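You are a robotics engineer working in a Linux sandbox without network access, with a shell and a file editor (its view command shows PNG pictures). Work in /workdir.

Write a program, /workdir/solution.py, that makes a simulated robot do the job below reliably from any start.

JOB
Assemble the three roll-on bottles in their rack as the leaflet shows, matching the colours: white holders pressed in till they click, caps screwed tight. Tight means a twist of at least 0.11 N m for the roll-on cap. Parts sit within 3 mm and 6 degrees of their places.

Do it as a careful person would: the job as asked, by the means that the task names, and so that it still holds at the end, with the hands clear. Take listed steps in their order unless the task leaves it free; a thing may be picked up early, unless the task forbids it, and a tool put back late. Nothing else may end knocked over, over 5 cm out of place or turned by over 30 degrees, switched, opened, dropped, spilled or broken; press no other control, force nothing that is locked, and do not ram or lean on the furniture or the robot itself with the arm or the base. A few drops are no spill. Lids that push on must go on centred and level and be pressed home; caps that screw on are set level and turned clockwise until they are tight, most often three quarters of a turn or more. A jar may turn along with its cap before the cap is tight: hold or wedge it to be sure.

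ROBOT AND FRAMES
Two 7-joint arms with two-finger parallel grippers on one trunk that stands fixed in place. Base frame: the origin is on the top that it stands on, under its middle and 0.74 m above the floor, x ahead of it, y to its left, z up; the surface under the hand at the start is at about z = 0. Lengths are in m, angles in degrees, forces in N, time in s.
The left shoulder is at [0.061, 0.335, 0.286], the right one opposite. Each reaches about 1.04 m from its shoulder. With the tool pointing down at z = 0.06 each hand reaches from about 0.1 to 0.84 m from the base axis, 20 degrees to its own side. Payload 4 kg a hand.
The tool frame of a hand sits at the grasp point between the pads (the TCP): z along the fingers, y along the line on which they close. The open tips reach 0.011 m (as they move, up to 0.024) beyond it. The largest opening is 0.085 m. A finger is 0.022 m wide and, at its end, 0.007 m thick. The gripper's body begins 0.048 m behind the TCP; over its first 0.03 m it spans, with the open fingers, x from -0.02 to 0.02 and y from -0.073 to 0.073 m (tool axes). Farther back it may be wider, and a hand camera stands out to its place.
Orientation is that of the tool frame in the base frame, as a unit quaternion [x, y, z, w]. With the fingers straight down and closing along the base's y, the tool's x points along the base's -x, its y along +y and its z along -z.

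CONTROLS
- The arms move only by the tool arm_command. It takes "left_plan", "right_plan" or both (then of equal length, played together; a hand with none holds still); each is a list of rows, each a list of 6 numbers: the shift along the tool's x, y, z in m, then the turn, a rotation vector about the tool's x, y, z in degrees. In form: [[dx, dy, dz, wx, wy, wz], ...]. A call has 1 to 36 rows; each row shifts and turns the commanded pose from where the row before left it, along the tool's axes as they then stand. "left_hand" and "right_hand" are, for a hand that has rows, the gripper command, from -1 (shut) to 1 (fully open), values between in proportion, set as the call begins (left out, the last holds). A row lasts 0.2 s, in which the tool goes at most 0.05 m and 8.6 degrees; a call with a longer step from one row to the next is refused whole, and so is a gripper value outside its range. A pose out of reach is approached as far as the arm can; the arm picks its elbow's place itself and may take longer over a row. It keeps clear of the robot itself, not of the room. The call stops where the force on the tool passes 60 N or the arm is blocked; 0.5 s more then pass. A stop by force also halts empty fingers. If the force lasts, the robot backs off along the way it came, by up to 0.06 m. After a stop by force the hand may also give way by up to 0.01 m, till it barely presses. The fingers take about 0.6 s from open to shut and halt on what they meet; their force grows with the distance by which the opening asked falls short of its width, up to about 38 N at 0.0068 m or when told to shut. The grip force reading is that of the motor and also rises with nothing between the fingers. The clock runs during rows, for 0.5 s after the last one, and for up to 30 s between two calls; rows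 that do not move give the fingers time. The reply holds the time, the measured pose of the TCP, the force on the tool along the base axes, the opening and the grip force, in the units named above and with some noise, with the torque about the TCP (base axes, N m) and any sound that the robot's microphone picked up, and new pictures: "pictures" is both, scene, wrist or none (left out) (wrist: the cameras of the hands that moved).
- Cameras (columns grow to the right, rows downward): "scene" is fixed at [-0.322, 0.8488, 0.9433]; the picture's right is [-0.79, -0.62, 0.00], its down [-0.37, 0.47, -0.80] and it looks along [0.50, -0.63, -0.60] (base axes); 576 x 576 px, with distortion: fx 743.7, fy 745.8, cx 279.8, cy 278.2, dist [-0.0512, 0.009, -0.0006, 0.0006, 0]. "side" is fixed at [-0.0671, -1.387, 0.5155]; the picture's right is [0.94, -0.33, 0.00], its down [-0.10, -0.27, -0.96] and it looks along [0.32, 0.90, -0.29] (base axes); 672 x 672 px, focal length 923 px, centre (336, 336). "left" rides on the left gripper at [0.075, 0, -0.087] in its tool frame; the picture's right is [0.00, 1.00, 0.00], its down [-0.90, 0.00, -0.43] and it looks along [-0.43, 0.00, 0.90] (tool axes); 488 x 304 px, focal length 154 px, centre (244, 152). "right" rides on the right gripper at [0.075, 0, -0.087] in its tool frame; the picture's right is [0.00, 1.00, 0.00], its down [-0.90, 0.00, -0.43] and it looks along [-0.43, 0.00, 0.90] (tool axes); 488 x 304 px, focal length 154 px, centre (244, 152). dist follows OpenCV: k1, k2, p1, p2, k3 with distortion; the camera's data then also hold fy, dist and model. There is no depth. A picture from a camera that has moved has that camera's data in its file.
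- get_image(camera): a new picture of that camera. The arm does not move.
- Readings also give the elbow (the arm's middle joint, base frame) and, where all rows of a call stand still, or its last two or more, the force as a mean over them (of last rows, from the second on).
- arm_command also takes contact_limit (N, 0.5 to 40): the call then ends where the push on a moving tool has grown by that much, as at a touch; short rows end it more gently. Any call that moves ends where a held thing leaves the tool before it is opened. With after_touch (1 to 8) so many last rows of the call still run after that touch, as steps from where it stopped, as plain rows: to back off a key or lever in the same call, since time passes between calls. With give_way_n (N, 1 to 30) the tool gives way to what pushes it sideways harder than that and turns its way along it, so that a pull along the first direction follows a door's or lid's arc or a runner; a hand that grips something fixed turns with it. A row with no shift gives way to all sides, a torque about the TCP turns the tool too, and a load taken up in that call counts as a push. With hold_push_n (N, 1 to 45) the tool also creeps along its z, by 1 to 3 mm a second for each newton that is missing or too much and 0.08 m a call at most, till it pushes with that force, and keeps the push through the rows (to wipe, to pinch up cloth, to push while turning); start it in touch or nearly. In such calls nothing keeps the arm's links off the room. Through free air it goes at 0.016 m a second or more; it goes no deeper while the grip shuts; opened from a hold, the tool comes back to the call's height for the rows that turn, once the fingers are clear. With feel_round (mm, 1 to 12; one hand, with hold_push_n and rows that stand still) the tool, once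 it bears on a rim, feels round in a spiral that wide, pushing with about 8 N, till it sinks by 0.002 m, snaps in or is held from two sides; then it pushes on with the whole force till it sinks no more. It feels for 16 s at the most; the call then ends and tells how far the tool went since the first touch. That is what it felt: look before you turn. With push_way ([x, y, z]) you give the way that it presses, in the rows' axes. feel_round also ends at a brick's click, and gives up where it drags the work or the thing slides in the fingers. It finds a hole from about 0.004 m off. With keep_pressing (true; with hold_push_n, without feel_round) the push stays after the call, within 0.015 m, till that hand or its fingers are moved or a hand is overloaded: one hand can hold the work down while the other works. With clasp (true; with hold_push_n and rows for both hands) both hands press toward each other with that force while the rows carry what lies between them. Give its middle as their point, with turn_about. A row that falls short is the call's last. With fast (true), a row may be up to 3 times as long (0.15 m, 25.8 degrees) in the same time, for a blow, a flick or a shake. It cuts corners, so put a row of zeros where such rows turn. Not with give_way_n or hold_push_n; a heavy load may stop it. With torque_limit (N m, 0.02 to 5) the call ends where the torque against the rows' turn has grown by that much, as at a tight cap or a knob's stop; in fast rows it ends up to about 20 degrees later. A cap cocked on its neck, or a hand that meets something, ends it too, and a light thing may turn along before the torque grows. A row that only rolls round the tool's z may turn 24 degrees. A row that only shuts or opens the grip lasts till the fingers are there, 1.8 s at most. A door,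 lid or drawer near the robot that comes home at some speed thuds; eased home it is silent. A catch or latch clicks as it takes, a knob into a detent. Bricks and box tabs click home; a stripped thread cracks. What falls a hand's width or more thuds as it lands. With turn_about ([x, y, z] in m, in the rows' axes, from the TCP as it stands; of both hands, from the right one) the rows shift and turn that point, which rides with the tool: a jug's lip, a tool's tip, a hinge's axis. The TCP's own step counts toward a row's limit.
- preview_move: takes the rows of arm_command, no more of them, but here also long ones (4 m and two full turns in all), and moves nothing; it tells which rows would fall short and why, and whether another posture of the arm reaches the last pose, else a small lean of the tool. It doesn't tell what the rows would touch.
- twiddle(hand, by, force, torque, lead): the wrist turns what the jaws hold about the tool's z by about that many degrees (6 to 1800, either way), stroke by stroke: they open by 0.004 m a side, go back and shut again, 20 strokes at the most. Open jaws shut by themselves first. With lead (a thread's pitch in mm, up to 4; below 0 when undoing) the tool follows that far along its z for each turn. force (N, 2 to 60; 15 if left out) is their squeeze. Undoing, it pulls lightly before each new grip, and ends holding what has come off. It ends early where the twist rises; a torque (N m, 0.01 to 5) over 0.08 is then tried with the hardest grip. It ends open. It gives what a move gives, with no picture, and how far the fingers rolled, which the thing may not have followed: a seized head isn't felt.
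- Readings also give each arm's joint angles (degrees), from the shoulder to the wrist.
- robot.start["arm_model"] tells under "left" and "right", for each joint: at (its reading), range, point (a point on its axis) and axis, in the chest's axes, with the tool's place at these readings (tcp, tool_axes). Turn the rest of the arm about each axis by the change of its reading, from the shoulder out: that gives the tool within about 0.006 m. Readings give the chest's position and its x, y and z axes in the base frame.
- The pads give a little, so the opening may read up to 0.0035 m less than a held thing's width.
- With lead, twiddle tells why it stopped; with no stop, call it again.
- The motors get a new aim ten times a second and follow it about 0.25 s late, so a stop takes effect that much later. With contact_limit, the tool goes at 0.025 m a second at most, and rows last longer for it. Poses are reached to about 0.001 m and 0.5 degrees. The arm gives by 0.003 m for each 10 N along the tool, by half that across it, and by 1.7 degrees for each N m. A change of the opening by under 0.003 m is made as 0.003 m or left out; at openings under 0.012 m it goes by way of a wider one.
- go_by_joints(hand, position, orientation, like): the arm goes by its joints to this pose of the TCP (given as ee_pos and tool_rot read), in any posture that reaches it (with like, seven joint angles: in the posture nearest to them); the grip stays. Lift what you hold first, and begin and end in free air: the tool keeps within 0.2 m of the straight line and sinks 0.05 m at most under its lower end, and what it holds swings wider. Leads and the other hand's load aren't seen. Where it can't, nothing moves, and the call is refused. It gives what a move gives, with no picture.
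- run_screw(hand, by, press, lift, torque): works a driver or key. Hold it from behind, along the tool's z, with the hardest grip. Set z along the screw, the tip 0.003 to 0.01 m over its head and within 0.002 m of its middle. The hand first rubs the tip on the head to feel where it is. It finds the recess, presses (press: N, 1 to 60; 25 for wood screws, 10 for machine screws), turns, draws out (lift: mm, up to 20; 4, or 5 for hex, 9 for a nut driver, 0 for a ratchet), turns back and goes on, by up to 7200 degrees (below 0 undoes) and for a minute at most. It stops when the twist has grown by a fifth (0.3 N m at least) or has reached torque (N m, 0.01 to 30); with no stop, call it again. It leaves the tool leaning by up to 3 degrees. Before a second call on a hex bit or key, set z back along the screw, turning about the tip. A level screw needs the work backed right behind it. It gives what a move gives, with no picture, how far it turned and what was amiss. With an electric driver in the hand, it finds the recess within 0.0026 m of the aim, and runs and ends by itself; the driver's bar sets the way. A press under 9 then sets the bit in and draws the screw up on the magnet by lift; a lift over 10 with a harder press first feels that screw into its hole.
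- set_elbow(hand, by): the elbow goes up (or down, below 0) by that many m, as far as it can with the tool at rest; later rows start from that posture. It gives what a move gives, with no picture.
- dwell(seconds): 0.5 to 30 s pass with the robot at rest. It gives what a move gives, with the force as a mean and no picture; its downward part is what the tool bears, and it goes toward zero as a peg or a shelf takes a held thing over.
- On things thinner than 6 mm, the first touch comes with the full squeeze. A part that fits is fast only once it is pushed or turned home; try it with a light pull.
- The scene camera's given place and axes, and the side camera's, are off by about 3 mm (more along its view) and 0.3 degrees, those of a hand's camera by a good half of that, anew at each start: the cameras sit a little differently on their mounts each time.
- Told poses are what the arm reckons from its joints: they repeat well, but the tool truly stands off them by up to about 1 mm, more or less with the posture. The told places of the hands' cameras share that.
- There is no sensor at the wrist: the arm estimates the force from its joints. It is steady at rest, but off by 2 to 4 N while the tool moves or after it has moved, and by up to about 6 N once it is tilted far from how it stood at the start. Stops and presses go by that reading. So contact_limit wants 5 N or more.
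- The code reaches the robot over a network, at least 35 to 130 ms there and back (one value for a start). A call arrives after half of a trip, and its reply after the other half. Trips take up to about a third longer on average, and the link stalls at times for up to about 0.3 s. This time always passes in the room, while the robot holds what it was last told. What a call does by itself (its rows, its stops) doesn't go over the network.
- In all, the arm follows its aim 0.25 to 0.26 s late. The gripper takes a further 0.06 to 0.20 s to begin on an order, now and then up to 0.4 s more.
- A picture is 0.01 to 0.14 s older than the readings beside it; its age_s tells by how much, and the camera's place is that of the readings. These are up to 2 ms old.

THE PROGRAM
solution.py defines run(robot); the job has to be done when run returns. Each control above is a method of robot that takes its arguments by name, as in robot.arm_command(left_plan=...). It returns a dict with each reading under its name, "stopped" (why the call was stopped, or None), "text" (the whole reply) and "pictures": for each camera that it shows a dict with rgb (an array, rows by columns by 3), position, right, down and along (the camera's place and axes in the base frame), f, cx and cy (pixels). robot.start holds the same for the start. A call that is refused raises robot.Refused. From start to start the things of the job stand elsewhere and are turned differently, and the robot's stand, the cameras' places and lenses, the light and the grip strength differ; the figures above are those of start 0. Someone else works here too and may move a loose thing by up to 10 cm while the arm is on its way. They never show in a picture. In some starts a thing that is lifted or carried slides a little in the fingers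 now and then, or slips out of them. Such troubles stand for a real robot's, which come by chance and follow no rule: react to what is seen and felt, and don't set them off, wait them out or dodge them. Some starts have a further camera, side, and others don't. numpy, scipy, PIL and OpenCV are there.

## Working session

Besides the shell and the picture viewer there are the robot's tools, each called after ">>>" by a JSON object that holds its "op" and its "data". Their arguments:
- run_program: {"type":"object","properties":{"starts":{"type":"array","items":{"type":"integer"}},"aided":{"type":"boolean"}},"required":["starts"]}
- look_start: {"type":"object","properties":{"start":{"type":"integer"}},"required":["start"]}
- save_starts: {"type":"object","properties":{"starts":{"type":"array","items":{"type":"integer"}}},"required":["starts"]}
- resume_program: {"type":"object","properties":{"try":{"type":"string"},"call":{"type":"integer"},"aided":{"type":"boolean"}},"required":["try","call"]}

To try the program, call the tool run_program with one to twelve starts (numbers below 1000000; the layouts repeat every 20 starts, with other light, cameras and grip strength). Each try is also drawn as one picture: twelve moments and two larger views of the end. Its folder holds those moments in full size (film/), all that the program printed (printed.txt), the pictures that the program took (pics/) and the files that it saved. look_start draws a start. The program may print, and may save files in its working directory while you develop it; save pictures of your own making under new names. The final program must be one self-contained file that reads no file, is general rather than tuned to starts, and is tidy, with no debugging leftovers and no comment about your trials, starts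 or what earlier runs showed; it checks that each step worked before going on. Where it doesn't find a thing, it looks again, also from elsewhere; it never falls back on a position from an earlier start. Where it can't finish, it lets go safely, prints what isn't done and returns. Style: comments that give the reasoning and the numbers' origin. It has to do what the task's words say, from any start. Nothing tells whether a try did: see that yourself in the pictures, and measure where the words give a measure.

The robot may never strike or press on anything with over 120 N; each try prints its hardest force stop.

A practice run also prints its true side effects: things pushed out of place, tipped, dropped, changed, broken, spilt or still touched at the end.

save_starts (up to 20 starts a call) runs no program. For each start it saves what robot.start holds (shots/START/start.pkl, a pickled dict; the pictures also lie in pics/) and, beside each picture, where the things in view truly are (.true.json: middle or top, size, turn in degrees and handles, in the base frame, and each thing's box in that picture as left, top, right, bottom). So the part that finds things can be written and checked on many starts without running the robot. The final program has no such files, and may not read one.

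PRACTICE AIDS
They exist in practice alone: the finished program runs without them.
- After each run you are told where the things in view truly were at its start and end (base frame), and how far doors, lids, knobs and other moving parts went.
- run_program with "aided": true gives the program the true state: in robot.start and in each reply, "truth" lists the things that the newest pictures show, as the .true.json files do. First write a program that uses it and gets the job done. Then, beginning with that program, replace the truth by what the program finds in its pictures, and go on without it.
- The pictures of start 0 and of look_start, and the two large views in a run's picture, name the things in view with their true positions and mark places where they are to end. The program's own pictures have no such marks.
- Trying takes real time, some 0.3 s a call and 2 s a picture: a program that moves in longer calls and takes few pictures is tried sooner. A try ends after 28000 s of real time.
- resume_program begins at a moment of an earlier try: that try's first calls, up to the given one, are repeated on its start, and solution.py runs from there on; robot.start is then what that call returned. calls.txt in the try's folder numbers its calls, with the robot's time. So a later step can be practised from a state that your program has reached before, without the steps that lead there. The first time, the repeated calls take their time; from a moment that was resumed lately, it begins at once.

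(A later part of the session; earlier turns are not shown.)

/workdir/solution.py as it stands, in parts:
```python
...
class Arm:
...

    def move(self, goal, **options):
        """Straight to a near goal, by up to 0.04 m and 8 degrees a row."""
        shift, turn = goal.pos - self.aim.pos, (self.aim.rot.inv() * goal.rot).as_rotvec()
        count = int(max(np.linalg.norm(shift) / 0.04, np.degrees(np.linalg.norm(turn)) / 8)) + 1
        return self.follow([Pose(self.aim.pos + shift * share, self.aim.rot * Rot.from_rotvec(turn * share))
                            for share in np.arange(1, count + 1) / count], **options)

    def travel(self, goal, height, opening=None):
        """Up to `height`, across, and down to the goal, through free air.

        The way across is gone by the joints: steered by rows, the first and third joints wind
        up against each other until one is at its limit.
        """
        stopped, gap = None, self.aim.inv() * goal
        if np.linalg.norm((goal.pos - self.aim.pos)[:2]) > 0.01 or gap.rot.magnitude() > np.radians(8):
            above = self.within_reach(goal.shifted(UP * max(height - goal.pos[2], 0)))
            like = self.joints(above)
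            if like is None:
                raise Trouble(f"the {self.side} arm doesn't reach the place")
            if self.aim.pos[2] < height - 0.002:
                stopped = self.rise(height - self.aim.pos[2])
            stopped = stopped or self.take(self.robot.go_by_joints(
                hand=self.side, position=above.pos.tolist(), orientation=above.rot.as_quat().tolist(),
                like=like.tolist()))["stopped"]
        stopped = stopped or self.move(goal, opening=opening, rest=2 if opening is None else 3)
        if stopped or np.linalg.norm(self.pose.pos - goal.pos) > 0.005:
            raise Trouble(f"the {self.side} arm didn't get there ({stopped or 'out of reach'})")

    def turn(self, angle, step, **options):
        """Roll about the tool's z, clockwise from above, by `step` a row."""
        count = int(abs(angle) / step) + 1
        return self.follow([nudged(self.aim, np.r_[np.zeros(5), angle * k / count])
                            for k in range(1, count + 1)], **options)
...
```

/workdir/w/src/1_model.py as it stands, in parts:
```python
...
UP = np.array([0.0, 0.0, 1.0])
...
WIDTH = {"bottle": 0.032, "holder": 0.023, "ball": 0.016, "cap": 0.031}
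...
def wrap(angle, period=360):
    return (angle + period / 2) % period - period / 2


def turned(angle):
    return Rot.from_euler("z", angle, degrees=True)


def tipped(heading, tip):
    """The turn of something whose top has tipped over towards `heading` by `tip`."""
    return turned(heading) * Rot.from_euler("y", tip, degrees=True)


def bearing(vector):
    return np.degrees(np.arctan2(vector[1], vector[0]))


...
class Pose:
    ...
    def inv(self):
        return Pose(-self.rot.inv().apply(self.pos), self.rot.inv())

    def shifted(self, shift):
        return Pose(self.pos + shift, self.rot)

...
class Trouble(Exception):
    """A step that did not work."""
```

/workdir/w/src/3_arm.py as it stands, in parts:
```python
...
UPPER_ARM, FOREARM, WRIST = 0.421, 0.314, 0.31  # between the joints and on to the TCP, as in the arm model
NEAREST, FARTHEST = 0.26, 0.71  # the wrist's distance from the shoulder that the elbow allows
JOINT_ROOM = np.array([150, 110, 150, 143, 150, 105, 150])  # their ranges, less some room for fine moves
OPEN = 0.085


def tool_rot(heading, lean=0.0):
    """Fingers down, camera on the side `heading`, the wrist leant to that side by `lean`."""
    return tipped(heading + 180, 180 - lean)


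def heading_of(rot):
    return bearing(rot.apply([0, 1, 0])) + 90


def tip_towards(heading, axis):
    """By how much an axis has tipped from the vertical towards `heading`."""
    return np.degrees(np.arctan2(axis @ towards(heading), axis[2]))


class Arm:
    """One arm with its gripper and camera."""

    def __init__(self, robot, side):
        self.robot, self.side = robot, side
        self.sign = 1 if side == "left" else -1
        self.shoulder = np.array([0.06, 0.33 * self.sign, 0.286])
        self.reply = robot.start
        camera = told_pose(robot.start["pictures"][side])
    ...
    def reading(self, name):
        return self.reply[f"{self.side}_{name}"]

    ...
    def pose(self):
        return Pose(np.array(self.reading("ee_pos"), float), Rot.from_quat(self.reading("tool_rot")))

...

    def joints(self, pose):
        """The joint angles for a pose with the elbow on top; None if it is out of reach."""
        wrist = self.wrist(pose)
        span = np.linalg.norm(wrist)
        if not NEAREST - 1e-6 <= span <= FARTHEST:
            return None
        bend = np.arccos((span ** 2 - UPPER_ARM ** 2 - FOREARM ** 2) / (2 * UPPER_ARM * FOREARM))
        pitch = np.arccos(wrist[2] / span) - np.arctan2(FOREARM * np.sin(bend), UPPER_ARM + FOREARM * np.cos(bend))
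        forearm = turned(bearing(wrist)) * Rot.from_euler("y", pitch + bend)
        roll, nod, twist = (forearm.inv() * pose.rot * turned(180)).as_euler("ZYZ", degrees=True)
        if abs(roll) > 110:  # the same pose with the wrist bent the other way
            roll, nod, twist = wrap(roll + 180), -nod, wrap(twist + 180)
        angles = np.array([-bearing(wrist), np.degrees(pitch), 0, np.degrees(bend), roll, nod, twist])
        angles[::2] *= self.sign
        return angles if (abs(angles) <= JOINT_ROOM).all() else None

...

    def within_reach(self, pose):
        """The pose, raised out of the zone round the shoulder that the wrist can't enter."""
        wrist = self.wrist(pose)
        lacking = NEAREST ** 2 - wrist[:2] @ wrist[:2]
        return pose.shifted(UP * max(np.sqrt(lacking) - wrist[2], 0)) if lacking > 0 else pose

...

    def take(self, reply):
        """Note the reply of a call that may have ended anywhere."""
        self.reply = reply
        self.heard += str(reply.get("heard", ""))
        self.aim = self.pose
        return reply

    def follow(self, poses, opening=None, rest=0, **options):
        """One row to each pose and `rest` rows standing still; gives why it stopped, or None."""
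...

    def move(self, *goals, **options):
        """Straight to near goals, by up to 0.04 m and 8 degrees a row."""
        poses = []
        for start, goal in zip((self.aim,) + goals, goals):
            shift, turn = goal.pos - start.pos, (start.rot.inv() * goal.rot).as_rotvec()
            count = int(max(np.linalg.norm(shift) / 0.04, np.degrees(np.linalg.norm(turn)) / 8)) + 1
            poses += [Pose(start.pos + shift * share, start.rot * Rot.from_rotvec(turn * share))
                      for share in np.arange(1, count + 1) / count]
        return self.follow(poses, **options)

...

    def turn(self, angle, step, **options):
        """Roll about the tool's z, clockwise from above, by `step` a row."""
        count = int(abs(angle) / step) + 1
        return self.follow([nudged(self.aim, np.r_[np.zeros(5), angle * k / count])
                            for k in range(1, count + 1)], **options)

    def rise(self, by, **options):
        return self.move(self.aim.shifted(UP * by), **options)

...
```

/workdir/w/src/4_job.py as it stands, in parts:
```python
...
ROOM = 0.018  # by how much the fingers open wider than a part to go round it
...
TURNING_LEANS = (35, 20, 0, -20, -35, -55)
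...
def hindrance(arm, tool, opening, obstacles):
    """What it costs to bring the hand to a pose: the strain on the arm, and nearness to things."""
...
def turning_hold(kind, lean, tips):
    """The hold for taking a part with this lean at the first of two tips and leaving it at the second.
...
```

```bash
                for i, (colour, top) in enumerate(self.tops.items()) if top > RACK_TOP and colour != but]

    def obstacles(self, others=(), but=None):
        """Upright cylinders round the robot, the rack, the leaflet and other parts."""
        found = ROBOT + [shape for other in others for shape in cylinders_round(other)]
        found += [(*self.rack([x, 0, 0])[:2], 0.045, RACK_TOP) for x in (-PITCH, 0, PITCH)]
        found += [(*self.seat(colour, 0)[:2], 0.02, top) for colour, top in self.tops.items() if colour != but]
        # The leaflet leans back; unless measured, it is taken to be as near as it can be.
        return found + [((self.leaflet or 0.46) + back, y, 0.06, top) for y in np.arange(-0.7, -0.05, 0.05)
                        for back, top in ((0.06, 0.1), (0.11, 0.27))]

    def ground(self, point):
        """The heights that a part at this place may rest on, the likeliest first."""
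        if (abs(self.rack.inv()(point)[:2]) < np.array(RACK_SIZE) / 2).all():
            return RACK_TOP, HOME["bottle"], 0.0
        return TRAY_FLOOR, 0.0

    def find_rack(self, arm):
        """Look for the rack from above; gives the picture that showed it."""
        for x, y, heading in ((0.23, 0.04, 0), (0.23, -0.06, -30 * arm.sign), (0.33, 0.12, 0), (0.18, 0.04, 40)):
            arm.travel(Pose(np.array([x, y, 0.28]), tool_rot(heading)), 0.2)
            view = arm.look()
            pose = spot_rack(view)
            if pose is not None:
                found = fit([view], pose, outlines("rack", None), [0.005, 0.005, 0, 0, 0, 4], cover=self.stacks(pose))
                if found.share > 0.6:
                    self.rack = found.pose
                    return view
        raise Trouble("the rack is not to be seen")

    def calibrate(self, arm):
        """The camera sits up to 2 mm off its told place, and a pocket leaves 0.75 mm of play.

        Turned round the tool's axis, a wrong mount makes the rack seem to wander; the mount is
        the one for which it stands still.
        """
        for _ in range(3):
            views = [self.find_rack(arm)]
            for twist in (-120, -40, 40, 120):
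                heading = bearing(self.rack.pos - arm.shoulder) + twist
                arm.travel(arm.within_reach(Pose(self.rack.pos + UP * 0.12, tool_rot(heading))), 0.12)
                views.append(arm.look())
            found = fit(views, self.rack, outlines("rack", None), [0.005, 0.005, 0, 0, 0, 4],
                        mount_spread=[0.002] * 3 + [0.25] * 3)
            note("calibration", found.pose.pos, found.pose.yaw, found.share, found.mount.pos, found.mount.rot.as_rotvec(degrees=True))
            if found.share > 0.9:
                self.rack, arm.mount = found.pose, found.mount
                return
        raise Trouble(f"the {arm.side} camera's pictures of the rack don't agree")

    def track_rack(self, view):
        """Correct the rack's pose from a close picture; false if it doesn't show the rack there."""
        cover = self.stacks(self.rack)
        if self.load:
            cover.append(view.tool(self.load.part.surface))
        found = fit([view], self.rack, outlines("rack", None), [0.003, 0.003, 0, 0, 0, 1.5], cover=cover)
        note("rack", (found.pose.pos - self.rack.pos) * 1000, round(wrap(found.pose.yaw - self.rack.yaw), 2), round(found.share, 2), found.matched)
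        good = found.share > 0.75 and found.matched > 80
        if good:
            self.rack = found.pose
        return good

    def look_over_rack(self, arm):
        """Measure the rack from straight above its patches, where nothing hides them."""
        for _ in range(3):
            rot = arm.aim.rot
            above = self.rack([0, PATCH_Y, 0.27]) + towards(heading_of(rot)) * 0.02
            pose = arm.within_reach(Pose(above - rot.apply([0.075, 0, -0.087]), rot))
            if arm.strain(pose) < np.inf:
                arm.travel(pose, pose.pos[2])
                if self.track_rack(arm.look()):
                    return
            self.find_rack(arm)
        raise Trouble("the rack doesn't keep its place")

    def seat_heading(self, arm, held, kind, colour):
        """What the best way to turn the hand over a seat costs, and its turn from the rack."""
        options, obstacles = [], self.obstacles(but=colour)
        # A bottle fits its pocket four ways.  The patches show best with the camera on their side.
        for turn in range(-180, 180, 90 if kind == "bottle" else 15):
            tool = tool_for(held, self.seat(colour, HOME[kind]), self.rack.yaw - 90 + turn)
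            options.append(((turn / 90) ** 2 + hindrance(arm, tool, WIDTH[kind] + 0.012, obstacles), turn - 90))
        return min(options)

    def hover(self, arm, held, kind, colour):
        """Go over a seat and measure the rack from there.

        Gives the picture, and the tool's pose as a function of the height of the part's foot.
        """
        def tool_at(z):
            return tool_for(held, self.seat(colour, z), self.rack.yaw + turn)

        measured = False
        for _ in range(4):
            cost, turn = self.seat_heading(arm, held, kind, colour)
            if cost == np.inf:
                raise Trouble(f"the {colour} pocket is out of reach")
            arm.travel(tool_at(CLEAR), tool_at(CLEAR).pos[2])
            view = arm.look()
            if self.load:
                self.check_load(arm, view)
            if self.track_rack(view) or measured:
                return view, tool_at
            before = self.rack
            self.look_over_rack(arm)
            measured = np.linalg.norm(self.rack.pos - before.pos) < 0.003
        raise Trouble("the rack doesn't keep its place")

    # -- finding parts

    def survey(self, arm, poses):
        """The loose parts of this arm's kinds that the pictures from these poses show."""
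        views = []
        for pose in poses:
            arm.travel(arm.within_reach(pose), CLEAR + FINGER_TIP, OPEN if pose.pos[2] > 0.2 else 0.04)
            views.append(arm.look())
        sorts = sorted({(kind, shade(kind, colour)) for kind, colour in self.to_do if kind in self.kinds[arm]})
        built = [self.seat(colour, 0)[:2] for colour, top in self.tops.items() if top > RACK_TOP]
        return [thing for thing in identify(views, sorts, self.fallen, self.ground)
                if all(np.linalg.norm(thing.middle[:2] - seat) > 0.02 for seat in built)]

    def views_round(self, arm, point):
        """Two poses of the hand that look down at a point from opposite sides."""
        headings = bearing(point - arm.shoulder) + np.array([-110, 110])
        return [Pose(point * [1, 1, 0] + towards(heading) * 0.03 + UP * 0.15, tool_rot(heading)) for heading in headings]

    def find(self, arm, kind, colour):
        """Gives the part, and the others round it."""
        def wanted(things):
            return [thing for thing in things if (thing.kind, thing.colour) == (kind, colour)]

        for x, y in LOOKOUTS:
            things = self.survey(arm, [Pose(np.array([x, (y + aside) * arm.sign, 0.27]), tool_rot(0))
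                                       for aside in (-0.08, 0.08)])
            caps = [thing.middle[0] for thing in things if thing.kind == "cap"]
            if self.leaflet is None and len(caps) == len(HUES):
                self.leaflet = np.median(caps) + 0.095  # it stands 0.1 m behind their row
            for thing in wanted(things):
                near = [thing]
                if self.fallen:  # how it rests shows only from near by
                    poses = self.views_round(arm, thing.middle)
                    near = self.survey(arm, poses) if all(arm.strain(arm.within_reach(p)) < np.inf for p in poses) else []
                for part in wanted(near):
                    if np.linalg.norm(part.middle - thing.middle) < 0.03:
                        return part, [other for other in distinct(near + things)
                                      if np.linalg.norm(other.middle - part.middle) > 0.015]
        raise Trouble(f"no {colour} {kind} is to be seen")

    # -- taking parts

    def cost_to_take(self, arm, thing, held, obstacles):
        tool = thing.pose * held.inv()
        again = sum(max(np.cos(np.radians(heading_of(tool.rot) - failed)), 0) for failed in self.failed_headings)
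        return hindrance(arm, tool, WIDTH[thing.kind] + ROOM, obstacles) + 15 * again

    def plan_grip(self, arm, thing, colour, others):
        """The hold that reaches both a standing part and its seat, and the part as that hold sees it."""
        kind, options, obstacles = thing.kind, [], self.obstacles(others)
        for lean in LEANS:
            if options and lean > min(option[0] for option in options):
                break
            held = hold_for(kind, lean)
            at_seat = self.seat_heading(arm, hold_for(kind, 0) if kind == "ball" else held, kind, colour)[0]
            for heading in sides(thing):
                facing = replace(thing, pose=posed(kind, thing.middle, turned(heading)))
                options.append((lean + at_seat + self.cost_to_take(arm, facing, held, obstacles), facing, held))
        return self.cheapest(options, thing)

    def plan_turn(self, arm, thing, others):
        """Like plan_grip, for a fallen part; also gives the pose to set it down in.

        That is upright if the hand can lean so, or else lying the best way for the next turn.
        """
        kind, options, obstacles = thing.kind, [], self.obstacles(others)
        ground = thing.middle - UP * resting_height(kind, thing.pose.rot)
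        # Where it lies, it may be across a tray's rim.
        places = [(8, ground)] + [(0, place) for place in self.flat_places if place[1] * arm.sign > 0]
        places = sorted(((cost + 2000 * max(-clearance(np.array([[*place, 0.04]]), obstacles), 0), place)
                         for cost, place in places), key=lambda entry: entry[0])[:3]

        @cache
        def set_down(lean, tip, new_tip):
            held, choices = turning_hold(kind, lean, (tip, new_tip)), []
            for (cost, place), heading in product(places, range(0, 360, 20)):
                rot = tipped(heading, new_tip)
                pose = posed(kind, place + UP * resting_height(kind, rot), rot)
                cost += hindrance(arm, pose * held.inv(), WIDTH[kind] + 0.012, obstacles)
                if abs(new_tip) > 45 and cost < np.inf:
                    next_hold = turning_hold(kind, TURNING_LEANS[0 if new_tip > 0 else -1], (new_tip, 0))
                    cost += 15 + hindrance(arm, pose * next_hold.inv(), WIDTH[kind] + ROOM, obstacles)
                choices.append((cost, held, pose))
            return min(choices, key=lambda choice: choice[0])

        for heading, lean, aim in product(sides(thing), TURNING_LEANS, (0, LYING[kind], -LYING[kind])):
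            tip = round(tip_towards(heading, thing.pose.axis)) if thing.pose.tilt < 170 else 180
            turn = np.clip(lean + wrap(aim - tip), min(TURNING_LEANS), max(TURNING_LEANS)) - lean
            new_tip = wrap(tip + turn)
            if abs(new_tip - aim) <= 8:  # it rocks the rest of the way when let go
                facing = replace(thing, pose=posed(kind, thing.middle, tipped(heading, tip)))
                cost = self.cost_to_take(arm, facing, turning_hold(kind, lean, (tip, new_tip)), obstacles)
                if cost < np.inf:
                    more, held, pose = set_down(lean, tip, new_tip)
                    options.append((cost + more + abs(lean) / 50, facing, held, pose))
        return self.cheapest(options, thing)

    @staticmethod
    def cheapest(options, thing):
        cost, *plan = min(options, key=lambda option: option[0], default=[np.inf])
        note("plan", round(cost, 1))
        if cost == np.inf:
            raise Trouble(f"the {thing} is out of reach")
        return plan

    def seize(self, arm, thing, held):
        """Look once more from just above a part, and close the fingers on it with this hold."""
        width, tool = WIDTH[thing.kind], thing.pose * held.inv()
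        over_top = UP * (thing.surface[:, 2].max() - tool(UP * FINGER_TIP)[2] + 0.008)
        arm.travel(tool.shifted(over_top + UP * 0.018), CLEAR + FINGER_TIP, width + ROOM)
        seen = refine([arm.look()], thing)
        note("close", seen.pose.pos, (seen.middle - thing.middle) * 1000, round(wrap(seen.pose.yaw - thing.pose.yaw), 1), round(seen.score, 2))
        if seen.score < 0.55:
            raise Trouble(f"the {thing} is not where it was")
        tool = seen.pose * held.inv()
        self.failed_headings.append(heading_of(tool.rot))
        arm.move(tool.shifted(over_top))
        if arm.move(tool, contact_limit=TOUCH) and arm.pose.pos[2] > tool.pos[2] + 0.002:
            raise Trouble(f"the fingers met something on the way to the {thing}")
        arm.grip(width - 0.008)
        if abs(arm.opening - width) > 0.004:
            raise Trouble(f"the fingers missed the {thing}")
        self.failed_headings.pop()
        # The fingers centre the part between them; the rest is as the tool really stands.
        self.load = Load(replace(thing, pose=Pose(arm.pose.inv()(seen.pose.pos) * [1, 0, 1], held.rot)), tool)

    def pick(self, arm, kind, colour):
        """Take the part of that kind for that bottle, after standing it up if it has fallen over."""
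        for _ in range(4):
            thing, others = self.find(arm, kind, shade(kind, colour))
            if thing.pose.tilt <= 10:
                break
            print(f"Standing up the fallen {thing}.")
            thing, held, pose = self.plan_turn(arm, thing, others)
            self.seize(arm, thing, held)
            self.set_down(arm, pose * self.load.part.pose.inv())
        else:
            raise Trouble(f"the {thing} doesn't stay upright")
        self.seize(arm, *self.plan_grip(arm, thing, colour, others))
        part = self.load.part
        if kind == "ball":  # it is upright however the hand is turned
            part.pose = posed(kind, part.middle, hold_for(kind, 0).rot)
        elif not self.fallen:
            self.flat_places.append(thing.pose.pos)
        self.load.lie = lie_in_hand(arm.look(), part)
        if self.load.lie is None:
            self.let_go(arm)
            raise Trouble(f"the {thing} doesn't sit right in the fingers")

    def holds_load(self, arm):
        return self.load is not None and arm.opening > WIDTH[self.load.part.kind] - 0.005

    def check_load(self, arm, view):
        part = self.load.part
        if not self.holds_load(arm):
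            raise Trouble(f"the {part} slipped out of the fingers")
        lie = lie_in_hand(view, part)
        # Two pictures of a part that kept its place differ by up to 1.5 mm.
        if lie is None or abs(lie - self.load.lie).max() > 0.0025:
            raise Trouble(f"the {part} slid in the fingers")

    def set_down(self, arm, tool):
        """Carry the load to just over that pose of the tool, lower it to a touch and let go."""
        arm.travel(tool.shifted(UP * 0.025), CLEAR + 0.06)
        arm.move(tool.shifted(UP * -0.008), contact_limit=TOUCH)
        self.let_go(arm)

    def let_go(self, arm):
        arm.grip(min(arm.opening + 0.013, OPEN))
        self.load = None

    def empty_hand(self, arm):
        """After a mishap: what is still in the hand goes back to where it came from."""
        try:
            if self.holds_load(arm):
                self.set_down(arm, self.load.origin)
                return
        except (Trouble, self.robot.Refused) as trouble:
            print(f"Couldn't put the {self.load.part} back: {trouble}.")
            if self.holds_load(arm):
                arm.rise(-arm.aim.pos[2], contact_limit=TOUCH)
        self.let_go(arm)

    # -- putting parts in

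    def lower(self, arm, tool_at, start, end):
        """Line up with the foot at `start`, then go down to a touch; gives the foot's height."""
        # Moves of under 1 mm are not made, so each correction goes with a step up or down.
        for above in (0.006, 0.003, 0, 0.003, 0):
            goal = tool_at(start + above)
            stopped = arm.move(goal, rest=1)
            if stopped:
                raise Trouble(f"the {arm.side} arm was stopped over the rack ({stopped})")
            if not above and np.linalg.norm((arm.pose.pos - goal.pos)[:2]) < 0.0007:
                break
        note("lined up", (arm.pose.pos - tool_at(start).pos) * 1000)
        arm.move(tool_at(end), contact_limit=TOUCH)
        note("foot", arm.pose.pos[2] - tool_at(0).pos[2])
        if self.load and not self.holds_load(arm):
            raise Trouble(f"the {self.load.part} slipped out of the fingers")
        return arm.pose.pos[2] - tool_at(0).pos[2]

    def press(self, arm, force, **options):
        """Push straight down; true if that made something click."""
        arm.follow([], rest=8, hold_push_n=force, push_way=arm.pose.rot.inv().apply(-UP).tolist(), **options)
        note("pressed", force, arm.pose.pos[2], arm.heard)
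        return "snap" in arm.heard

    def put_bottle(self, arm, tool_at):
        foot = self.lower(arm, tool_at, RACK_TOP + 0.004, HOME["bottle"] - 0.004)
        if foot > HOME["bottle"] + 0.008:
            raise Trouble("the bottle caught on the pocket's rim")
        self.let_go(arm)

    def put_holder(self, arm, tool_at):
        """A holder clicks at 15 to 28 N; from 30 N on it may slide in the fingers."""
        arm.heard = ""
        self.lower(arm, tool_at, HOME["bottle"] + HEIGHT["bottle"] + 0.004, HOME["holder"] - 0.002)
        clicked = any(self.press(arm, force) for force in (15, 22, 30)) or self.press(arm, 36, feel_round=4)
        self.let_go(arm)
        if not clicked:
            raise Trouble("the holder didn't click")

    def press_holder_home(self, arm, tool_at):
        """Press on a holder that stands in the neck, with fingers that are narrower than its rim."""
        arm.grip(0.013)
        home = HOME["holder"] + HEIGHT["holder"] - GRIP["holder"]
        arm.heard = ""
        self.lower(arm, tool_at, home + 0.014, home - 0.002)
        if not any(self.press(arm, force) or arm.pose.pos[2] < tool_at(home + 0.002).pos[2] for force in (20, 32, 45)):
            raise Trouble("the holder doesn't go home")

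    def put_ball(self, arm, tool_at):
        """The finger tips stop 1 mm over the holder's rim, and the ball drops the last 5 mm."""
        rim = HOME["holder"] + HEIGHT["holder"]
        self.lower(arm, tool_at, rim + 0.004, rim + 0.001 - (self.load.part.pose.pos[2] - FINGER_TIP))
        self.let_go(arm)

    def put_cap(self, arm, tool_at):
        """A cap meets the thread 4 mm over its home, or the neck's rim 12 mm over it."""
        if self.lower(arm, tool_at, 0.096, HOME["cap"] - 0.002) > HOME["cap"] + 0.016:
            raise Trouble("the cap caught on the holder")
        arm.turn(30, 7, hold_push_n=4)
        if arm.pose.pos[2] > tool_at(HOME["cap"] + 0.009).pos[2]:
            arm.follow([], rest=3, hold_push_n=8, feel_round=3)
        self.load = None  # on the thread, it would lift the bottle with it
        self.screw(arm)

    def screw_cap_home(self, arm, tool_at):
        """Take hold of a cap that stands on its bottle."""
        arm.grip(WIDTH["cap"] + 0.014)
        arm.move(tool_at(HOME["cap"] + 0.005), contact_limit=TOUCH)
        arm.grip(0)
        arm.turn(30, 7, hold_push_n=4, torque_limit=0.3)
        self.screw(arm)

    def screw(self, arm):
        """A cap takes about one and a half turns.  The square pocket keeps the bottle from turning."""
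        for _ in range(3):
            arm.take(self.robot.twiddle(hand=arm.side, by=720, torque=0.25, lead=LEAD))
            if self.twist_borne(arm) > TIGHT:
                return
        raise Trouble("the cap doesn't get tight")

    def twist_borne(self, arm):
        """Twist the cap in small steps, so as not to turn the rack, which gives at 0.5 N m.

        The torque reading shifts by 0.1 N m with each move but is steady at rest, so the twist is
        taken as its drop when the fingers open.
        """
        arm.grip(0)
        free = arm.reading("torque")[2]
        for _ in range(5):
            arm.turn(2.5, 5, rest=3)
            if arm.reading("torque")[2] > free + 0.25:
                break
        loaded = arm.reading("torque")[2]
        self.let_go(arm)
        note("twist", loaded - arm.reading("torque")[2])
        return loaded - arm.reading("torque")[2]

    # -- checking

    def height_at_seat(self, views, kind, colour):
        """By how much the pictures show a part at its seat to stand proud; None if it isn't there.

        A part that is there shows 0.6 and more of its outline, an empty seat up to 0.3.
        """
        shape = outlines(kind, shade(kind, colour), seated=True)
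        fits = [fit(views, Pose(self.seat(colour, HOME[kind] + proud), self.rack.rot), shape,
                    [0.0007, 0.0007, 0.002, 0, 0, 1.5 if kind == "bottle" else 0],
                    cover=self.stacks(self.rack, but=colour), reaches=(3, 2, 2)) for proud in (0, 0.006, 0.012)]
        best = max(fits, key=lambda found: found.share)
        note("at seat", kind, [(((f.pose.pos - self.seat(colour, HOME[kind])) * 1000).round(1).tolist(), round(f.share, 2)) for f in fits])
        return best.pose.pos[2] - HOME[kind] if best.share > 0.45 else None

    def inspect(self, arm, kind, colour):
        """Like height_at_seat, from two sides: that tells a height to 1 mm, one picture only to 3."""
        views = []
        for pose in self.views_round(arm, self.seat(colour, 0)):
            arm.travel(arm.within_reach(pose), CLEAR + FINGER_TIP, 0.04)
            views.append(arm.look())
        return self.height_at_seat(views, kind, colour)

    def is_home(self, arm, kind, colour):
        arm.rise(max(CLEAR + FINGER_TIP - arm.aim.pos[2], 0), rest=2)
        view = arm.look()
        self.track_rack(view)
        proud = self.height_at_seat([view], kind, colour)
        if proud is None or proud > 0.002:
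            proud = self.inspect(arm, kind, colour)
        return proud is not None and proud < 0.003

    # -- the whole

    def assemble(self, arm, kind, colour):
        """Put one part in, and see that it is home."""
        put = {"bottle": self.put_bottle, "holder": self.put_holder, "ball": self.put_ball, "cap": self.put_cap}[kind]
        finish = {"holder": self.press_holder_home, "cap": self.screw_cap_home}.get(kind)
        self.failed_headings, unseen, taken = [], 0, False
        for _ in range(TRIES):
            note("=====", kind, colour)
            try:
                # After a mishap the part may be at its seat, home or not.
                tool_at = self.hover(arm, hold_for(kind, 0), kind, colour)[1] if taken else None
                if not taken or self.inspect(arm, kind, colour) is None:
                    taken = False
                    self.pick(arm, kind, colour)
                    taken = True
                    put(arm, self.hover(arm, self.load.part.pose, kind, colour)[1])
                elif finish:
                    arm.travel(tool_at(CLEAR), CLEAR + FINGER_TIP)
                    finish(arm, tool_at)
                if not self.is_home(arm, kind, colour):
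                    raise Trouble(f"the pictures don't show the {shade(kind, colour)} {kind} at home")
                self.tops[colour] = HOME[kind] + HEIGHT[kind]
                self.to_do.remove((kind, colour))
                return
            except (Trouble, self.robot.Refused) as trouble:
                print(f"Mishap: {trouble}.")
                note(arm.look() and "")
                self.fallen = True
                self.empty_hand(arm)

    def do(self):
        self.right.go_home(height=0.36)
        self.left.go_home(height=0.36)
        self.calibrate(self.right)
        self.right.go_home()
        self.calibrate(self.left)
        for arm, kinds in self.kinds.items():
            self.fallen = False
            for kind, colour in product(kinds, HUES):
                # A part can go in only if those under it are in.
                if next(step for step in self.to_do if step[1] == colour) == (kind, colour):
                    self.assemble(arm, kind, colour)
            arm.go_home()


def run(robot):
    job = Job(robot)
    try:
        job.do()
    except (Trouble, robot.Refused) as trouble:
        print(f"Stopping: {trouble}.")
    for kind, colour in job.to_do:
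        print(f"Not done: the {kind} for the {colour} pocket.")
E
sed -i 's/^from dataclasses import dataclass, replace$/from dataclasses import dataclass, replace\nfrom functools import cache\nfrom itertools import product/' src/1_model.py; python3 --version
cat > t10.py <<'E'
from lib import *
import time
s=pickle.load(open('/workdir/shots/3/start.pkl','rb'))
R=types.SimpleNamespace(start=s)
J=Job(R); J.rack=upright(.173,.017,0,-60)
def T(kind,col,x,y,h=0,tip=0):
    r=tipped(h,tip); return Thing(kind,col,posed(kind,np.array([x,y,.005+resting_height(kind,r)]),r))
def desc(arm,tool): h=heading_of(tool.rot); return f"h{h:.0f} l{tip_towards(h,-tool.axis):.0f} {tool.pos.round(3)} q{arm.joints(tool).round()}"
for arm,kind,others,places,xy in ((J.left,'bottle',[T('bottle','green',.429,.266),T('bottle','violet',.394,.406),T('holder','white',.278,.377),T('holder','white',.295,.307),T('holder','white',.312,.238)],[[.411,.336,.005]],(.36,.33)),
   (J.left,'holder',[T('holder','white',.278,.377),T('holder','white',.312,.238)],[[.411,.336,.005],[.429,.266,.005],[.295,.307,.005]],(.27,.31)),
   (J.right,'cap',[T('cap','green',.363,-.273),T('cap','violet',.36,-.417)],[[.361,-.345,.005]],(.40,-.34))):
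    J.flat_places=[np.array(p) for p in places]
    for h,tip in [(h,LYING[kind]) for h in range(0,360,60)]+[(0,180),(30,106)]:
        th=T(kind,'pink',*xy,h,tip); t0=time.time()
        try:
            f,held,pose=J.plan_turn(arm,th,others)
            print(kind,h,tip,'pick',desc(arm,f.pose*held.inv()),'| put',desc(arm,pose*held.inv()),'tilt',round(pose.tilt),round(time.time()-t0,1))
        except Trouble as e: print(kind,h,tip,e)
E
python3 t10.py 2>&1 | paste - - | cut -c1-230
```

```text
Python 3.13.15
  # plan 32.3	bottle 0 90 pick h0 l0 [0.36  0.33  0.041] q[ -0.  30.   0. 133.  -0.  17.   0.] | put h-80 l0 [0.411 0.336 0.041] q[ -1.  33.   0. 124.   0.  23.  81.] tilt 90 0.1
  # plan 30.6	bottle 60 90 pick h60 l0 [0.36  0.33  0.041] q[ -0.  30.   0. 133.  -0.  17. -60.] | put h-80 l0 [0.411 0.336 0.041] q[ -1.  33.   0. 124.   0.  23.  81.] tilt 90 0.1
  # plan 32.0	bottle 120 90 pick h120 l0 [0.36  0.33  0.041] q[  -0.   30.    0.  133.    0.   17. -120.] | put h-80 l0 [0.411 0.336 0.041] q[ -1.  33.   0. 124.   0.  23.  81.] tilt 90 0.1
  # plan inf	bottle 180 90 the pink bottle is out of reach
  # plan 32.0	bottle 240 90 pick h240 l0 [0.36  0.33  0.041] q[  0.  30.   0. 133.   0.  17. 120.] | put h-80 l0 [0.411 0.336 0.041] q[ -1.  33.   0. 124.   0.  23.  81.] tilt 90 0.1
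  # plan 30.6	bottle 300 90 pick h-60 l-0 [0.36  0.33  0.041] q[ -0.  30.   0. 133.  -0.  17.  60.] | put h-80 l0 [0.411 0.336 0.041] q[ -1.  33.   0. 124.   0.  23.  81.] tilt 90 0.1
  # plan inf	bottle 0 180 the pink bottle is out of reach
  # plan 32.4	bottle 30 106 pick h30 l-0 [0.36  0.33  0.046] q[  0.  29.   0. 133.   0.  18. -30.] | put h-80 l-16 [0.41  0.342 0.04 ] q[-16.  35.   0. 125. -37.  27. 130.] tilt 90 0.1
  # plan 15.4	holder 0 70 pick h0 l20 [0.278 0.31  0.035] q[  4.  35.   0. 130.  -2.  35.  -2.] | put h0 l20 [0.419 0.336 0.035] q[ -1.  44.   0. 103.   0.  53.   1.] tilt 70 0.1
  # plan 15.5	holder 60 70 pick h60 l20 [0.274 0.317 0.035] q[-16.  34.   0. 138. -32.  27. -13.] | put h0 l20 [0.419 0.336 0.035] q[ -1.  44.   0. 103.   0.  53.   1.] tilt 70 0.1
  # plan inf	holder 120 70 the pink holder is out of reach
  # plan inf	holder 180 70 the pink holder is out of reach
  # plan inf	holder 240 70 the pink holder is out of reach
  # plan 15.5	holder 300 70 pick h-60 l20 [0.274 0.303 0.035] q[ 24.  34.   0. 136.  24.  29.  13.] | put h0 l20 [0.419 0.336 0.035] q[ -1.  44.   0. 103.   0.  53.   1.] tilt 70 0.1
  # plan inf	holder 0 180 the pink holder is out of reach
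  # plan 15.7	holder 30 106 pick h30 l35 [0.281 0.316 0.034] q[-11.  44.   0. 119. -14.  51.  -7.] | put h0 l-1 [0.412 0.336 0.036] q[ -1.  33.   0. 125.  -0.  21.   1.] tilt 70 0.1
  # plan 34.5	cap 0 90 pick h0 l0 [ 0.4   -0.34   0.041] q[ -2.  32.  -0. 126.   0.  22.   2.] | put h-80 l0 [ 0.361 -0.345  0.041] q[ -3.  30.  -0. 133.  -0.  17. -77.] tilt 90 0.1
  # plan 27.0	cap 60 90 pick h60 l-20 [ 0.396 -0.347  0.039] q[-21.  34.  -0. 133. -65.  22. 144.] | put h80 l-20 [ 0.36  -0.353  0.039] q[-24.  34.  -0. 132. -47.  27. 149.] tilt 90 0.2
  # plan 18.0	cap 120 90 pick h120 l35 [ 0.393 -0.328  0.036] q[ 33.  41.  -0. 137.  84.  35.   4.] | put h-80 l35 [ 0.363 -0.359  0.036] q[-31.  44.  -0. 118. -35.  49. -18.] tilt 90 0.2
  # plan inf	cap 180 90 the pink cap is out of reach
  # plan 20.5	cap 240 90 pick h240 l20 [ 0.396 -0.347  0.039] q[-21.  34.  -0. 133. -65.  22. -36.] | put h-80 l20 [ 0.362 -0.353  0.039] q[-22.  36.  -0. 126. -32.  34. -29.] tilt 90 0.2
  # plan 27.3	cap 300 90 pick h-60 l-20 [ 0.396 -0.333  0.039] q[  17.   33.   -0.  135.   70.   21. -145.] | put h80 l-20 [ 0.36  -0.353  0.039] q[-24.  34.  -0. 132. -47.  27. 149.] tilt 90 0.1
  # plan inf	cap 0 180 the pink cap is out of reach
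  # plan 26.7	cap 30 106 pick h30 l-0 [ 0.4   -0.34   0.044] q[ -2.  32.  -0. 126.  -0.  22.  32.] | put h80 l-16 [ 0.36  -0.351  0.04 ] q[-20.  32.  -0. 133. -43.  23. 142.] tilt 90 0.1
```

```bash
cd /workdir/w; python3 - <<'E'
p='src/3_arm.py'; s=open(p).read()
a=s.index('    def joints(self'); b=s.index('    def within_reach')
s=s[:a]+'''    def joints(self, pose, flipped=False):
        """The joint angles for a pose, elbow on top and wrist bent down or `flipped`; None if out of reach."""
        wrist = self.wrist(pose)
        span = np.linalg.norm(wrist)
        if not NEAREST - 1e-6 <= span <= FARTHEST:
            return None
        bend = np.arccos((span ** 2 - UPPER_ARM ** 2 - FOREARM ** 2) / (2 * UPPER_ARM * FOREARM))
        pitch = np.arccos(wrist[2] / span) - np.arctan2(FOREARM * np.sin(bend), UPPER_ARM + FOREARM * np.cos(bend))
        forearm = tipped(bearing(wrist), np.degrees(pitch + bend))
        roll, nod, twist = (forearm.inv() * pose.rot * turned(180)).as_euler("ZYZ", degrees=True)
        if flipped:
            roll, nod, twist = wrap(roll + 180), -nod, wrap(twist + 180)
        angles = np.array([-bearing(wrist), np.degrees(pitch), 0, np.degrees(bend), roll, nod, twist])
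        angles[::2] *= self.sign
        return angles if (abs(angles) <= JOINT_ROOM).all() else None

    def posture(self, pose, height):
        """The strain at a pose, and the joint angles at `height` from which the arm can go down to it.

        The strain grows towards the wrist's limits, and where it is straight or flipped.
        """
        options = [(np.inf, None)]
        for flipped in (False, True):
            angles, before = self.joints(pose, flipped), self.joints(self.raised(pose, height), flipped)
            if angles is not None and before is not None and abs(angles - before).max() < 80:
                straight = max(15 - min(abs(angles[5]), abs(before[5])), 0)
                options.append(((angles[6] / 110) ** 4 + (angles[4] / 90) ** 2 + straight / 5 + 3 * flipped, before))
        return min(options, key=lambda option: option[0])

    def strain(self, pose):
        return self.posture(pose, SWING_HEIGHT if is_leaning(pose) else 0.18)[0]

'''+s[b:]
a=s.index('    def within_reach'); b=s.index('    def take(self')
s=s[:a]+'''    def raised(self, pose, height=0.0):
        """The pose raised to `height`, and out of the zone round the shoulder that the wrist can't enter."""
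        wrist = self.wrist(pose)
        lacking = NEAREST ** 2 - wrist[:2] @ wrist[:2]
        return pose.shifted(UP * max(np.sqrt(lacking) - wrist[2] if lacking > 0 else 0, height - pose.pos[2], 0))

'''+s[b:]
a=s.index('    def move(self'); b=s.index('    def turn(self')
s=s[:a]+'''    def move(self, goal, **options):
        """Straight to a near goal, by up to 0.04 m and 8 degrees a row."""
        shift, turn = goal.pos - self.aim.pos, (self.aim.rot.inv() * goal.rot).as_rotvec()
        count = int(max(np.linalg.norm(shift) / 0.04, np.degrees(np.linalg.norm(turn)) / 8)) + 1
        return self.follow([Pose(self.aim.pos + shift * share, self.aim.rot * Rot.from_rotvec(turn * share))
                            for share in np.arange(1, count + 1) / count], **options)

    def travel(self, goal, height, opening=None):
        """Up to `height`, across, and down to the goal, through free air.

        The way across is gone by the joints: steered by rows, the first and third joints wind
        up against each other until one is at its limit.
        """
        stopped = None
        if np.linalg.norm((goal.pos - self.aim.pos)[:2]) > 0.01 or (self.aim.rot.inv() * goal.rot).magnitude() > 0.1:
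            like = self.posture(goal, height)[1]
            if like is None or is_leaning(goal) or is_leaning(self.aim) or min(like[5], self.reading("joint angles")[5]) < 0:
                height = max(height, SWING_HEIGHT)
                like = self.posture(goal, height)[1]
            if like is None:
                raise Trouble(f"the {self.side} arm doesn't reach the place")
            if self.aim.pos[2] < height - 0.002:
                stopped = self.rise(height - self.aim.pos[2])
            over = self.raised(goal, height)
            stopped = stopped or self.take(self.robot.go_by_joints(
                hand=self.side, position=over.pos.tolist(), orientation=over.rot.as_quat().tolist(),
                like=like.tolist()))["stopped"]
        stopped = stopped or self.move(goal, opening=opening, rest=2)
        if stopped or np.linalg.norm(self.pose.pos - goal.pos) > 0.005:
            raise Trouble(f"the {self.side} arm didn't get there ({stopped or 'out of reach'})")

'''+s[b:]
s=s.replace('''class Arm:''','''def is_leaning(tool):
    return tool.tilt < 155


class Arm:''')
s=s.replace("OPEN = 0.085\n","SWING_HEIGHT = 0.23  # where the lean changes much, the tool may sink by 0.05 m on its way\nOPEN = 0.085\n")
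open(p,'w').write(s)
p='src/4_job.py'; s=open(p).read()
s=s.replace("arm.within_reach(","arm.raised(")
s=s.replace('''                    next_hold = turning_hold(kind, TURNING_LEANS[0 if new_tip > 0 else -1], (new_tip, 0))
                    cost += 15 + hindrance(arm, pose * next_hold.inv(), WIDTH[kind] + ROOM, obstacles)
''','''                    top = bearing(pose.axis)
                    cost += 15 + min(hindrance(arm, Pose(place + UP * 0.035, tool_rot(side, next_lean)), WIDTH[kind] + ROOM, obstacles)
                                     for side, next_lean in ((top, max(TURNING_LEANS)), (top + 180, min(TURNING_LEANS))))
''')
open(p,'w').write(s)
p='t10.py'; s=open(p).read()
s=s.replace("def desc(arm,tool): h=heading_of(tool.rot); return f\"h{h:.0f} l{tip_towards(h,-tool.axis):.0f} {tool.pos.round(3)} q{arm.joints(tool).round()}\"",
'''from t8 import fk
def desc(arm,tool): h=heading_of(tool.rot); return f"h{h:.0f} l{tip_towards(h,-tool.axis):.0f} {tool.pos.round(2)} q{arm.posture(tool,.23)[1].round().astype(int)}"
def path(arm,*tools):
    out=''
    qs=[arm.posture(t,.23)[1] for t in tools]
    for a,b in zip(qs,qs[1:]):
        P=np.array([fk(arm.side,a+(b-a)*t).pos for t in np.linspace(0,1,15)]); L=P[0]+np.linspace(0,1,30)[:,None]*(P[-1]-P[0])
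        out+=f" [dev {np.linalg.norm(P[:,None]-L,axis=2).min(1).max():.2f} z {P[:,2].min():.2f} x {P[:,0].max():.2f}]"
    return out''')
s=s.replace("round(time.time()-t0,1))","round(time.time()-t0,1),path(arm,Pose(th.middle*[1,1,0]+UP*.15,tool_rot(110)),f.pose*held.inv(),pose*held.inv(),Pose(np.array([.35,.28*arm.sign,.27]),tool_rot(0))))")
open(p,'w').write(s)
E
python3 t10.py 2>&1 | paste - - | sed 's/  */ /g' | cut -c1-260
```

```text
 # plan 34.5	bottle 0 90 pick h0 l0 [0.36 0.33 0.04] q[ 0 5 0 117 0 58 0] | put h40 l0 [0.36 0.33 0.04] q[ 0 5 0 117 0 58 -40] tilt 90 0.1 [dev 0.00 z 0.23 x 0.36] [dev 0.00 z 0.23 x 0.36] [dev 0.00 z 0.23 x 0.36]
 # plan 32.8	bottle 60 90 pick h60 l0 [0.36 0.33 0.04] q[ 0 5 0 117 0 58 -60] | put h40 l0 [0.36 0.33 0.04] q[ 0 5 0 117 0 58 -40] tilt 90 0.2 [dev 0.00 z 0.23 x 0.36] [dev 0.00 z 0.23 x 0.36] [dev 0.00 z 0.23 x 0.36]
 # plan 31.6	bottle 120 90 pick h-60 l0 [0.36 0.33 0.04] q[ 0 5 0 117 0 58 60] | put h60 l0 [0.36 0.33 0.04] q[ 0 5 0 117 0 58 -60] tilt 90 0.2 [dev 0.00 z 0.23 x 0.36] [dev 0.00 z 0.23 x 0.36] [dev 0.00 z 0.23 x 0.36]
 # plan 33.3	bottle 180 90 pick h-0 l0 [0.36 0.33 0.04] q[ 0 5 0 117 0 58 0] | put h60 l0 [0.36 0.33 0.04] q[ 0 5 0 117 0 58 -60] tilt 90 0.1 [dev 0.00 z 0.23 x 0.36] [dev 0.00 z 0.23 x 0.36] [dev 0.00 z 0.23 x 0.36]
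 # plan 14.9	bottle 240 90 pick h60 l-55 [0.35 0.32 0.03] q[ 55 19 0 133 -128 -70 27] | put h80 l35 [0.41 0.35 0.06] q[-26 25 0 102 -28 78 -42] tilt 0 0.2 [dev 0.27 z 0.22 x 0.54] [dev 0.26 z 0.19 x 0.60] [dev 0.01 z 0.23 x 0.41]
 # plan 32.8	bottle 300 90 pick h-60 l-0 [0.36 0.33 0.04] q[ 0 5 0 117 0 58 60] | put h40 l0 [0.36 0.33 0.04] q[ 0 5 0 117 0 58 -40] tilt 90 0.2 [dev 0.00 z 0.23 x 0.36] [dev 0.00 z 0.23 x 0.36] [dev 0.00 z 0.23 x 0.36]
 # plan 126.3	bottle 0 180 pick h90 l35 [0.36 0.34 0.06] q[-32 16 0 115 -31 72 -42] | put h60 l-55 [0.35 0.32 0.03] q[ 55 19 0 133 -128 -70 27] tilt 90 0.0 [dev 0.02 z 0.22 x 0.36] [dev 0.23 z 0.19 x 0.56] [dev 0.28 z 0.22 x 0.52]
 # plan 35.8	bottle 30 106 pick h30 l-0 [0.36 0.33 0.05] q[ 0 4 0 117 0 58 -30] | put h80 l-16 [0.41 0.33 0.04] q[ 14 11 0 112 19 60 -104] tilt 90 0.1 [dev 0.00 z 0.23 x 0.36] [dev 0.00 z 0.23 x 0.41] [dev 0.00 z 0.23 x 0.41]
 # plan 4.3	holder 0 70 pick h0 l20 [0.28 0.31 0.04] q[ 4 9 0 115 -1 75 -3] | put h40 l-50 [0.42 0.26 0.03] q[ 52 16 0 131 -116 -59 40] tilt 0 0.1 [dev 0.00 z 0.23 x 0.28] [dev 0.21 z 0.21 x 0.52] [dev 0.24 z 0.23 x 0.52]
 # plan 4.4	holder 60 70 pick h60 l20 [0.28 0.32 0.04] q[-17 4 0 123 -15 69 -36] | put h40 l-50 [0.42 0.26 0.03] q[ 52 16 0 131 -116 -59 40] tilt 0 0.1 [dev 0.01 z 0.23 x 0.28] [dev 0.15 z 0.22 x 0.53] [dev 0.24 z 0.23 x 0.52]
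 # plan 15.9	holder 120 70 pick h-60 l20 [0.27 0.3 0.04] q[ 24 5 0 121 12 71 30] | put h260 l20 [0.43 0.26 0.04] q[ 27 17 0 105 21 65 63] tilt 70 0.1 [dev 0.00 z 0.23 x 0.27] [dev 0.00 z 0.23 x 0.43] [dev 0.01 z 0.23 x 0.43]
 # plan 15.8	holder 180 70 pick h-0 l20 [0.28 0.31 0.04] q[ 4 9 0 116 -1 75 -3] | put h260 l20 [0.43 0.26 0.04] q[ 27 17 0 105 21 65 63] tilt 70 0.1 [dev 0.00 z 0.23 x 0.28] [dev 0.02 z 0.22 x 0.43] [dev 0.01 z 0.23 x 0.43]
 # plan 5.9	holder 240 70 pick h60 l-55 [0.26 0.3 0.03] q[ 73 17 0 136 -142 -75 20] | put h-0 l15 [0.42 0.34 0.03] q[-1 22 0 95 0 77 1] tilt 0 0.1 [dev 0.30 z 0.21 x 0.45] [dev 0.37 z 0.19 x 0.52] [dev 0.01 z 0.23 x 0.42]
 # plan 4.4	holder 300 70 pick h-60 l20 [0.28 0.3 0.04] q[ 24 5 0 120 12 71 30] | put h40 l-50 [0.42 0.26 0.03] q[ 52 16 0 131 -116 -59 40] tilt 0 0.1 [dev 0.00 z 0.23 x 0.27] [dev 0.25 z 0.20 x 0.49] [dev 0.24 z 0.23 x 0.52]
 # plan inf	holder 0 180 the pink holder is out of reach
 # plan 15.7	holder 30 106 pick h30 l35 [0.28 0.32 0.03] q[-11 19 0 110 -11 84 -14] | put h0 l-1 [0.41 0.34 0.04] q[ -1 10 0 110 0 58 1] tilt 70 0.1 [dev 0.00 z 0.23 x 0.28] [dev 0.02 z 0.22 x 0.41] [dev 0.00 z 0.23 x 0.41]
 # plan 34.2	cap 0 90 pick h0 l0 [ 0.4 -0.34 0.04] q[ -2 10 0 111 0 59 2] | put h-60 l-0 [ 0.36 -0.34 0.04] q[ -3 5 0 117 0 58 -57] tilt 90 0.1 [dev 0.00 z 0.23 x 0.40] [dev 0.00 z 0.23 x 0.40] [dev 0.00 z 0.23 x 0.36]
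 # plan 21.0	cap 60 90 pick h240 l20 [ 0.4 -0.35 0.04] q[-21 7 0 119 -25 54 -84] | put h240 l20 [ 0.36 -0.35 0.04] q[-25 2 0 124 -25 55 -80] tilt 90 0.2 [dev 0.01 z 0.23 x 0.40] [dev 0.00 z 0.23 x 0.40] [dev 0.01 z 0.23 x 0.36]
 # plan 10.2	cap 120 90 pick h-60 l-55 [ 0.39 -0.33 0.03] q[ 47 21 0 130 -123 -68 31] | put h-80 l35 [ 0.36 -0.35 0.04] q[-31 20 0 109 -26 77 -37] tilt 0 0.2 [dev 0.27 z 0.22 x 0.58] [dev 0.23 z 0.19 x 0.60] [dev 0.01 z 0.23 x 0.36]
 # plan 35.0	cap 180 90 pick h-0 l0 [ 0.4 -0.34 0.04] q[ -2 10 0 111 0 59 2] | put h60 l0 [ 0.36 -0.34 0.04] q[ -3 5 0 117 0 58 63] tilt 90 0.1 [dev 0.00 z 0.23 x 0.40] [dev 0.00 z 0.23 x 0.40] [dev 0.00 z 0.23 x 0.36]
 # plan 11.6	cap 240 90 pick h60 l-55 [ 0.39 -0.35 0.03] q[-50 22 0 127 125 -70 -31] | put h-80 l35 [ 0.36 -0.35 0.04] q[-31 20 0 109 -26 77 -37] tilt 0 0.2 [dev 0.27 z 0.22 x 0.58] [dev 0.35 z 0.16 x 0.53] [dev 0.01 z 0.23 x 0.36]
 # plan 19.2	cap 300 90 pick h120 l35 [ 0.39 -0.33 0.04] q[ 33 9 0 125 43 57 59] | put h240 l35 [ 0.35 -0.36 0.04] q[-41 7 0 128 -40 60 -53] tilt 90 0.2 [dev 0.03 z 0.22 x 0.40] [dev 0.10 z 0.18 x 0.39] [dev 0.02 z 0.23 x 0.36]
 # plan 24.0	cap 0 180 pick h-60 l-55 [ 0.39 -0.33 0.03] q[ 47 21 0 130 -123 -68 31] | put h240 l35 [ 0.36 -0.35 0.04] q[-41 7 0 128 -41 60 -54] tilt 90 0.1 [dev 0.27 z 0.22 x 0.58] [dev 0.15 z 0.20 x 0.54] [dev 0.03 z 0.23 x 0.36]
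 # plan 18.9	cap 30 106 pick h210 l0 [ 0.4 -0.34 0.04] q[ -2 10 0 111 0 59 -148] | put h240 l16 [ 0.36 -0.35 0.04] q[-20 2 0 123 -20 54 -88] tilt 90 0.1 [dev 0.00 z 0.23 x 0.40] [dev 0.00 z 0.23 x 0.40] [dev 0.01 z 0.23 x 0.36]
```

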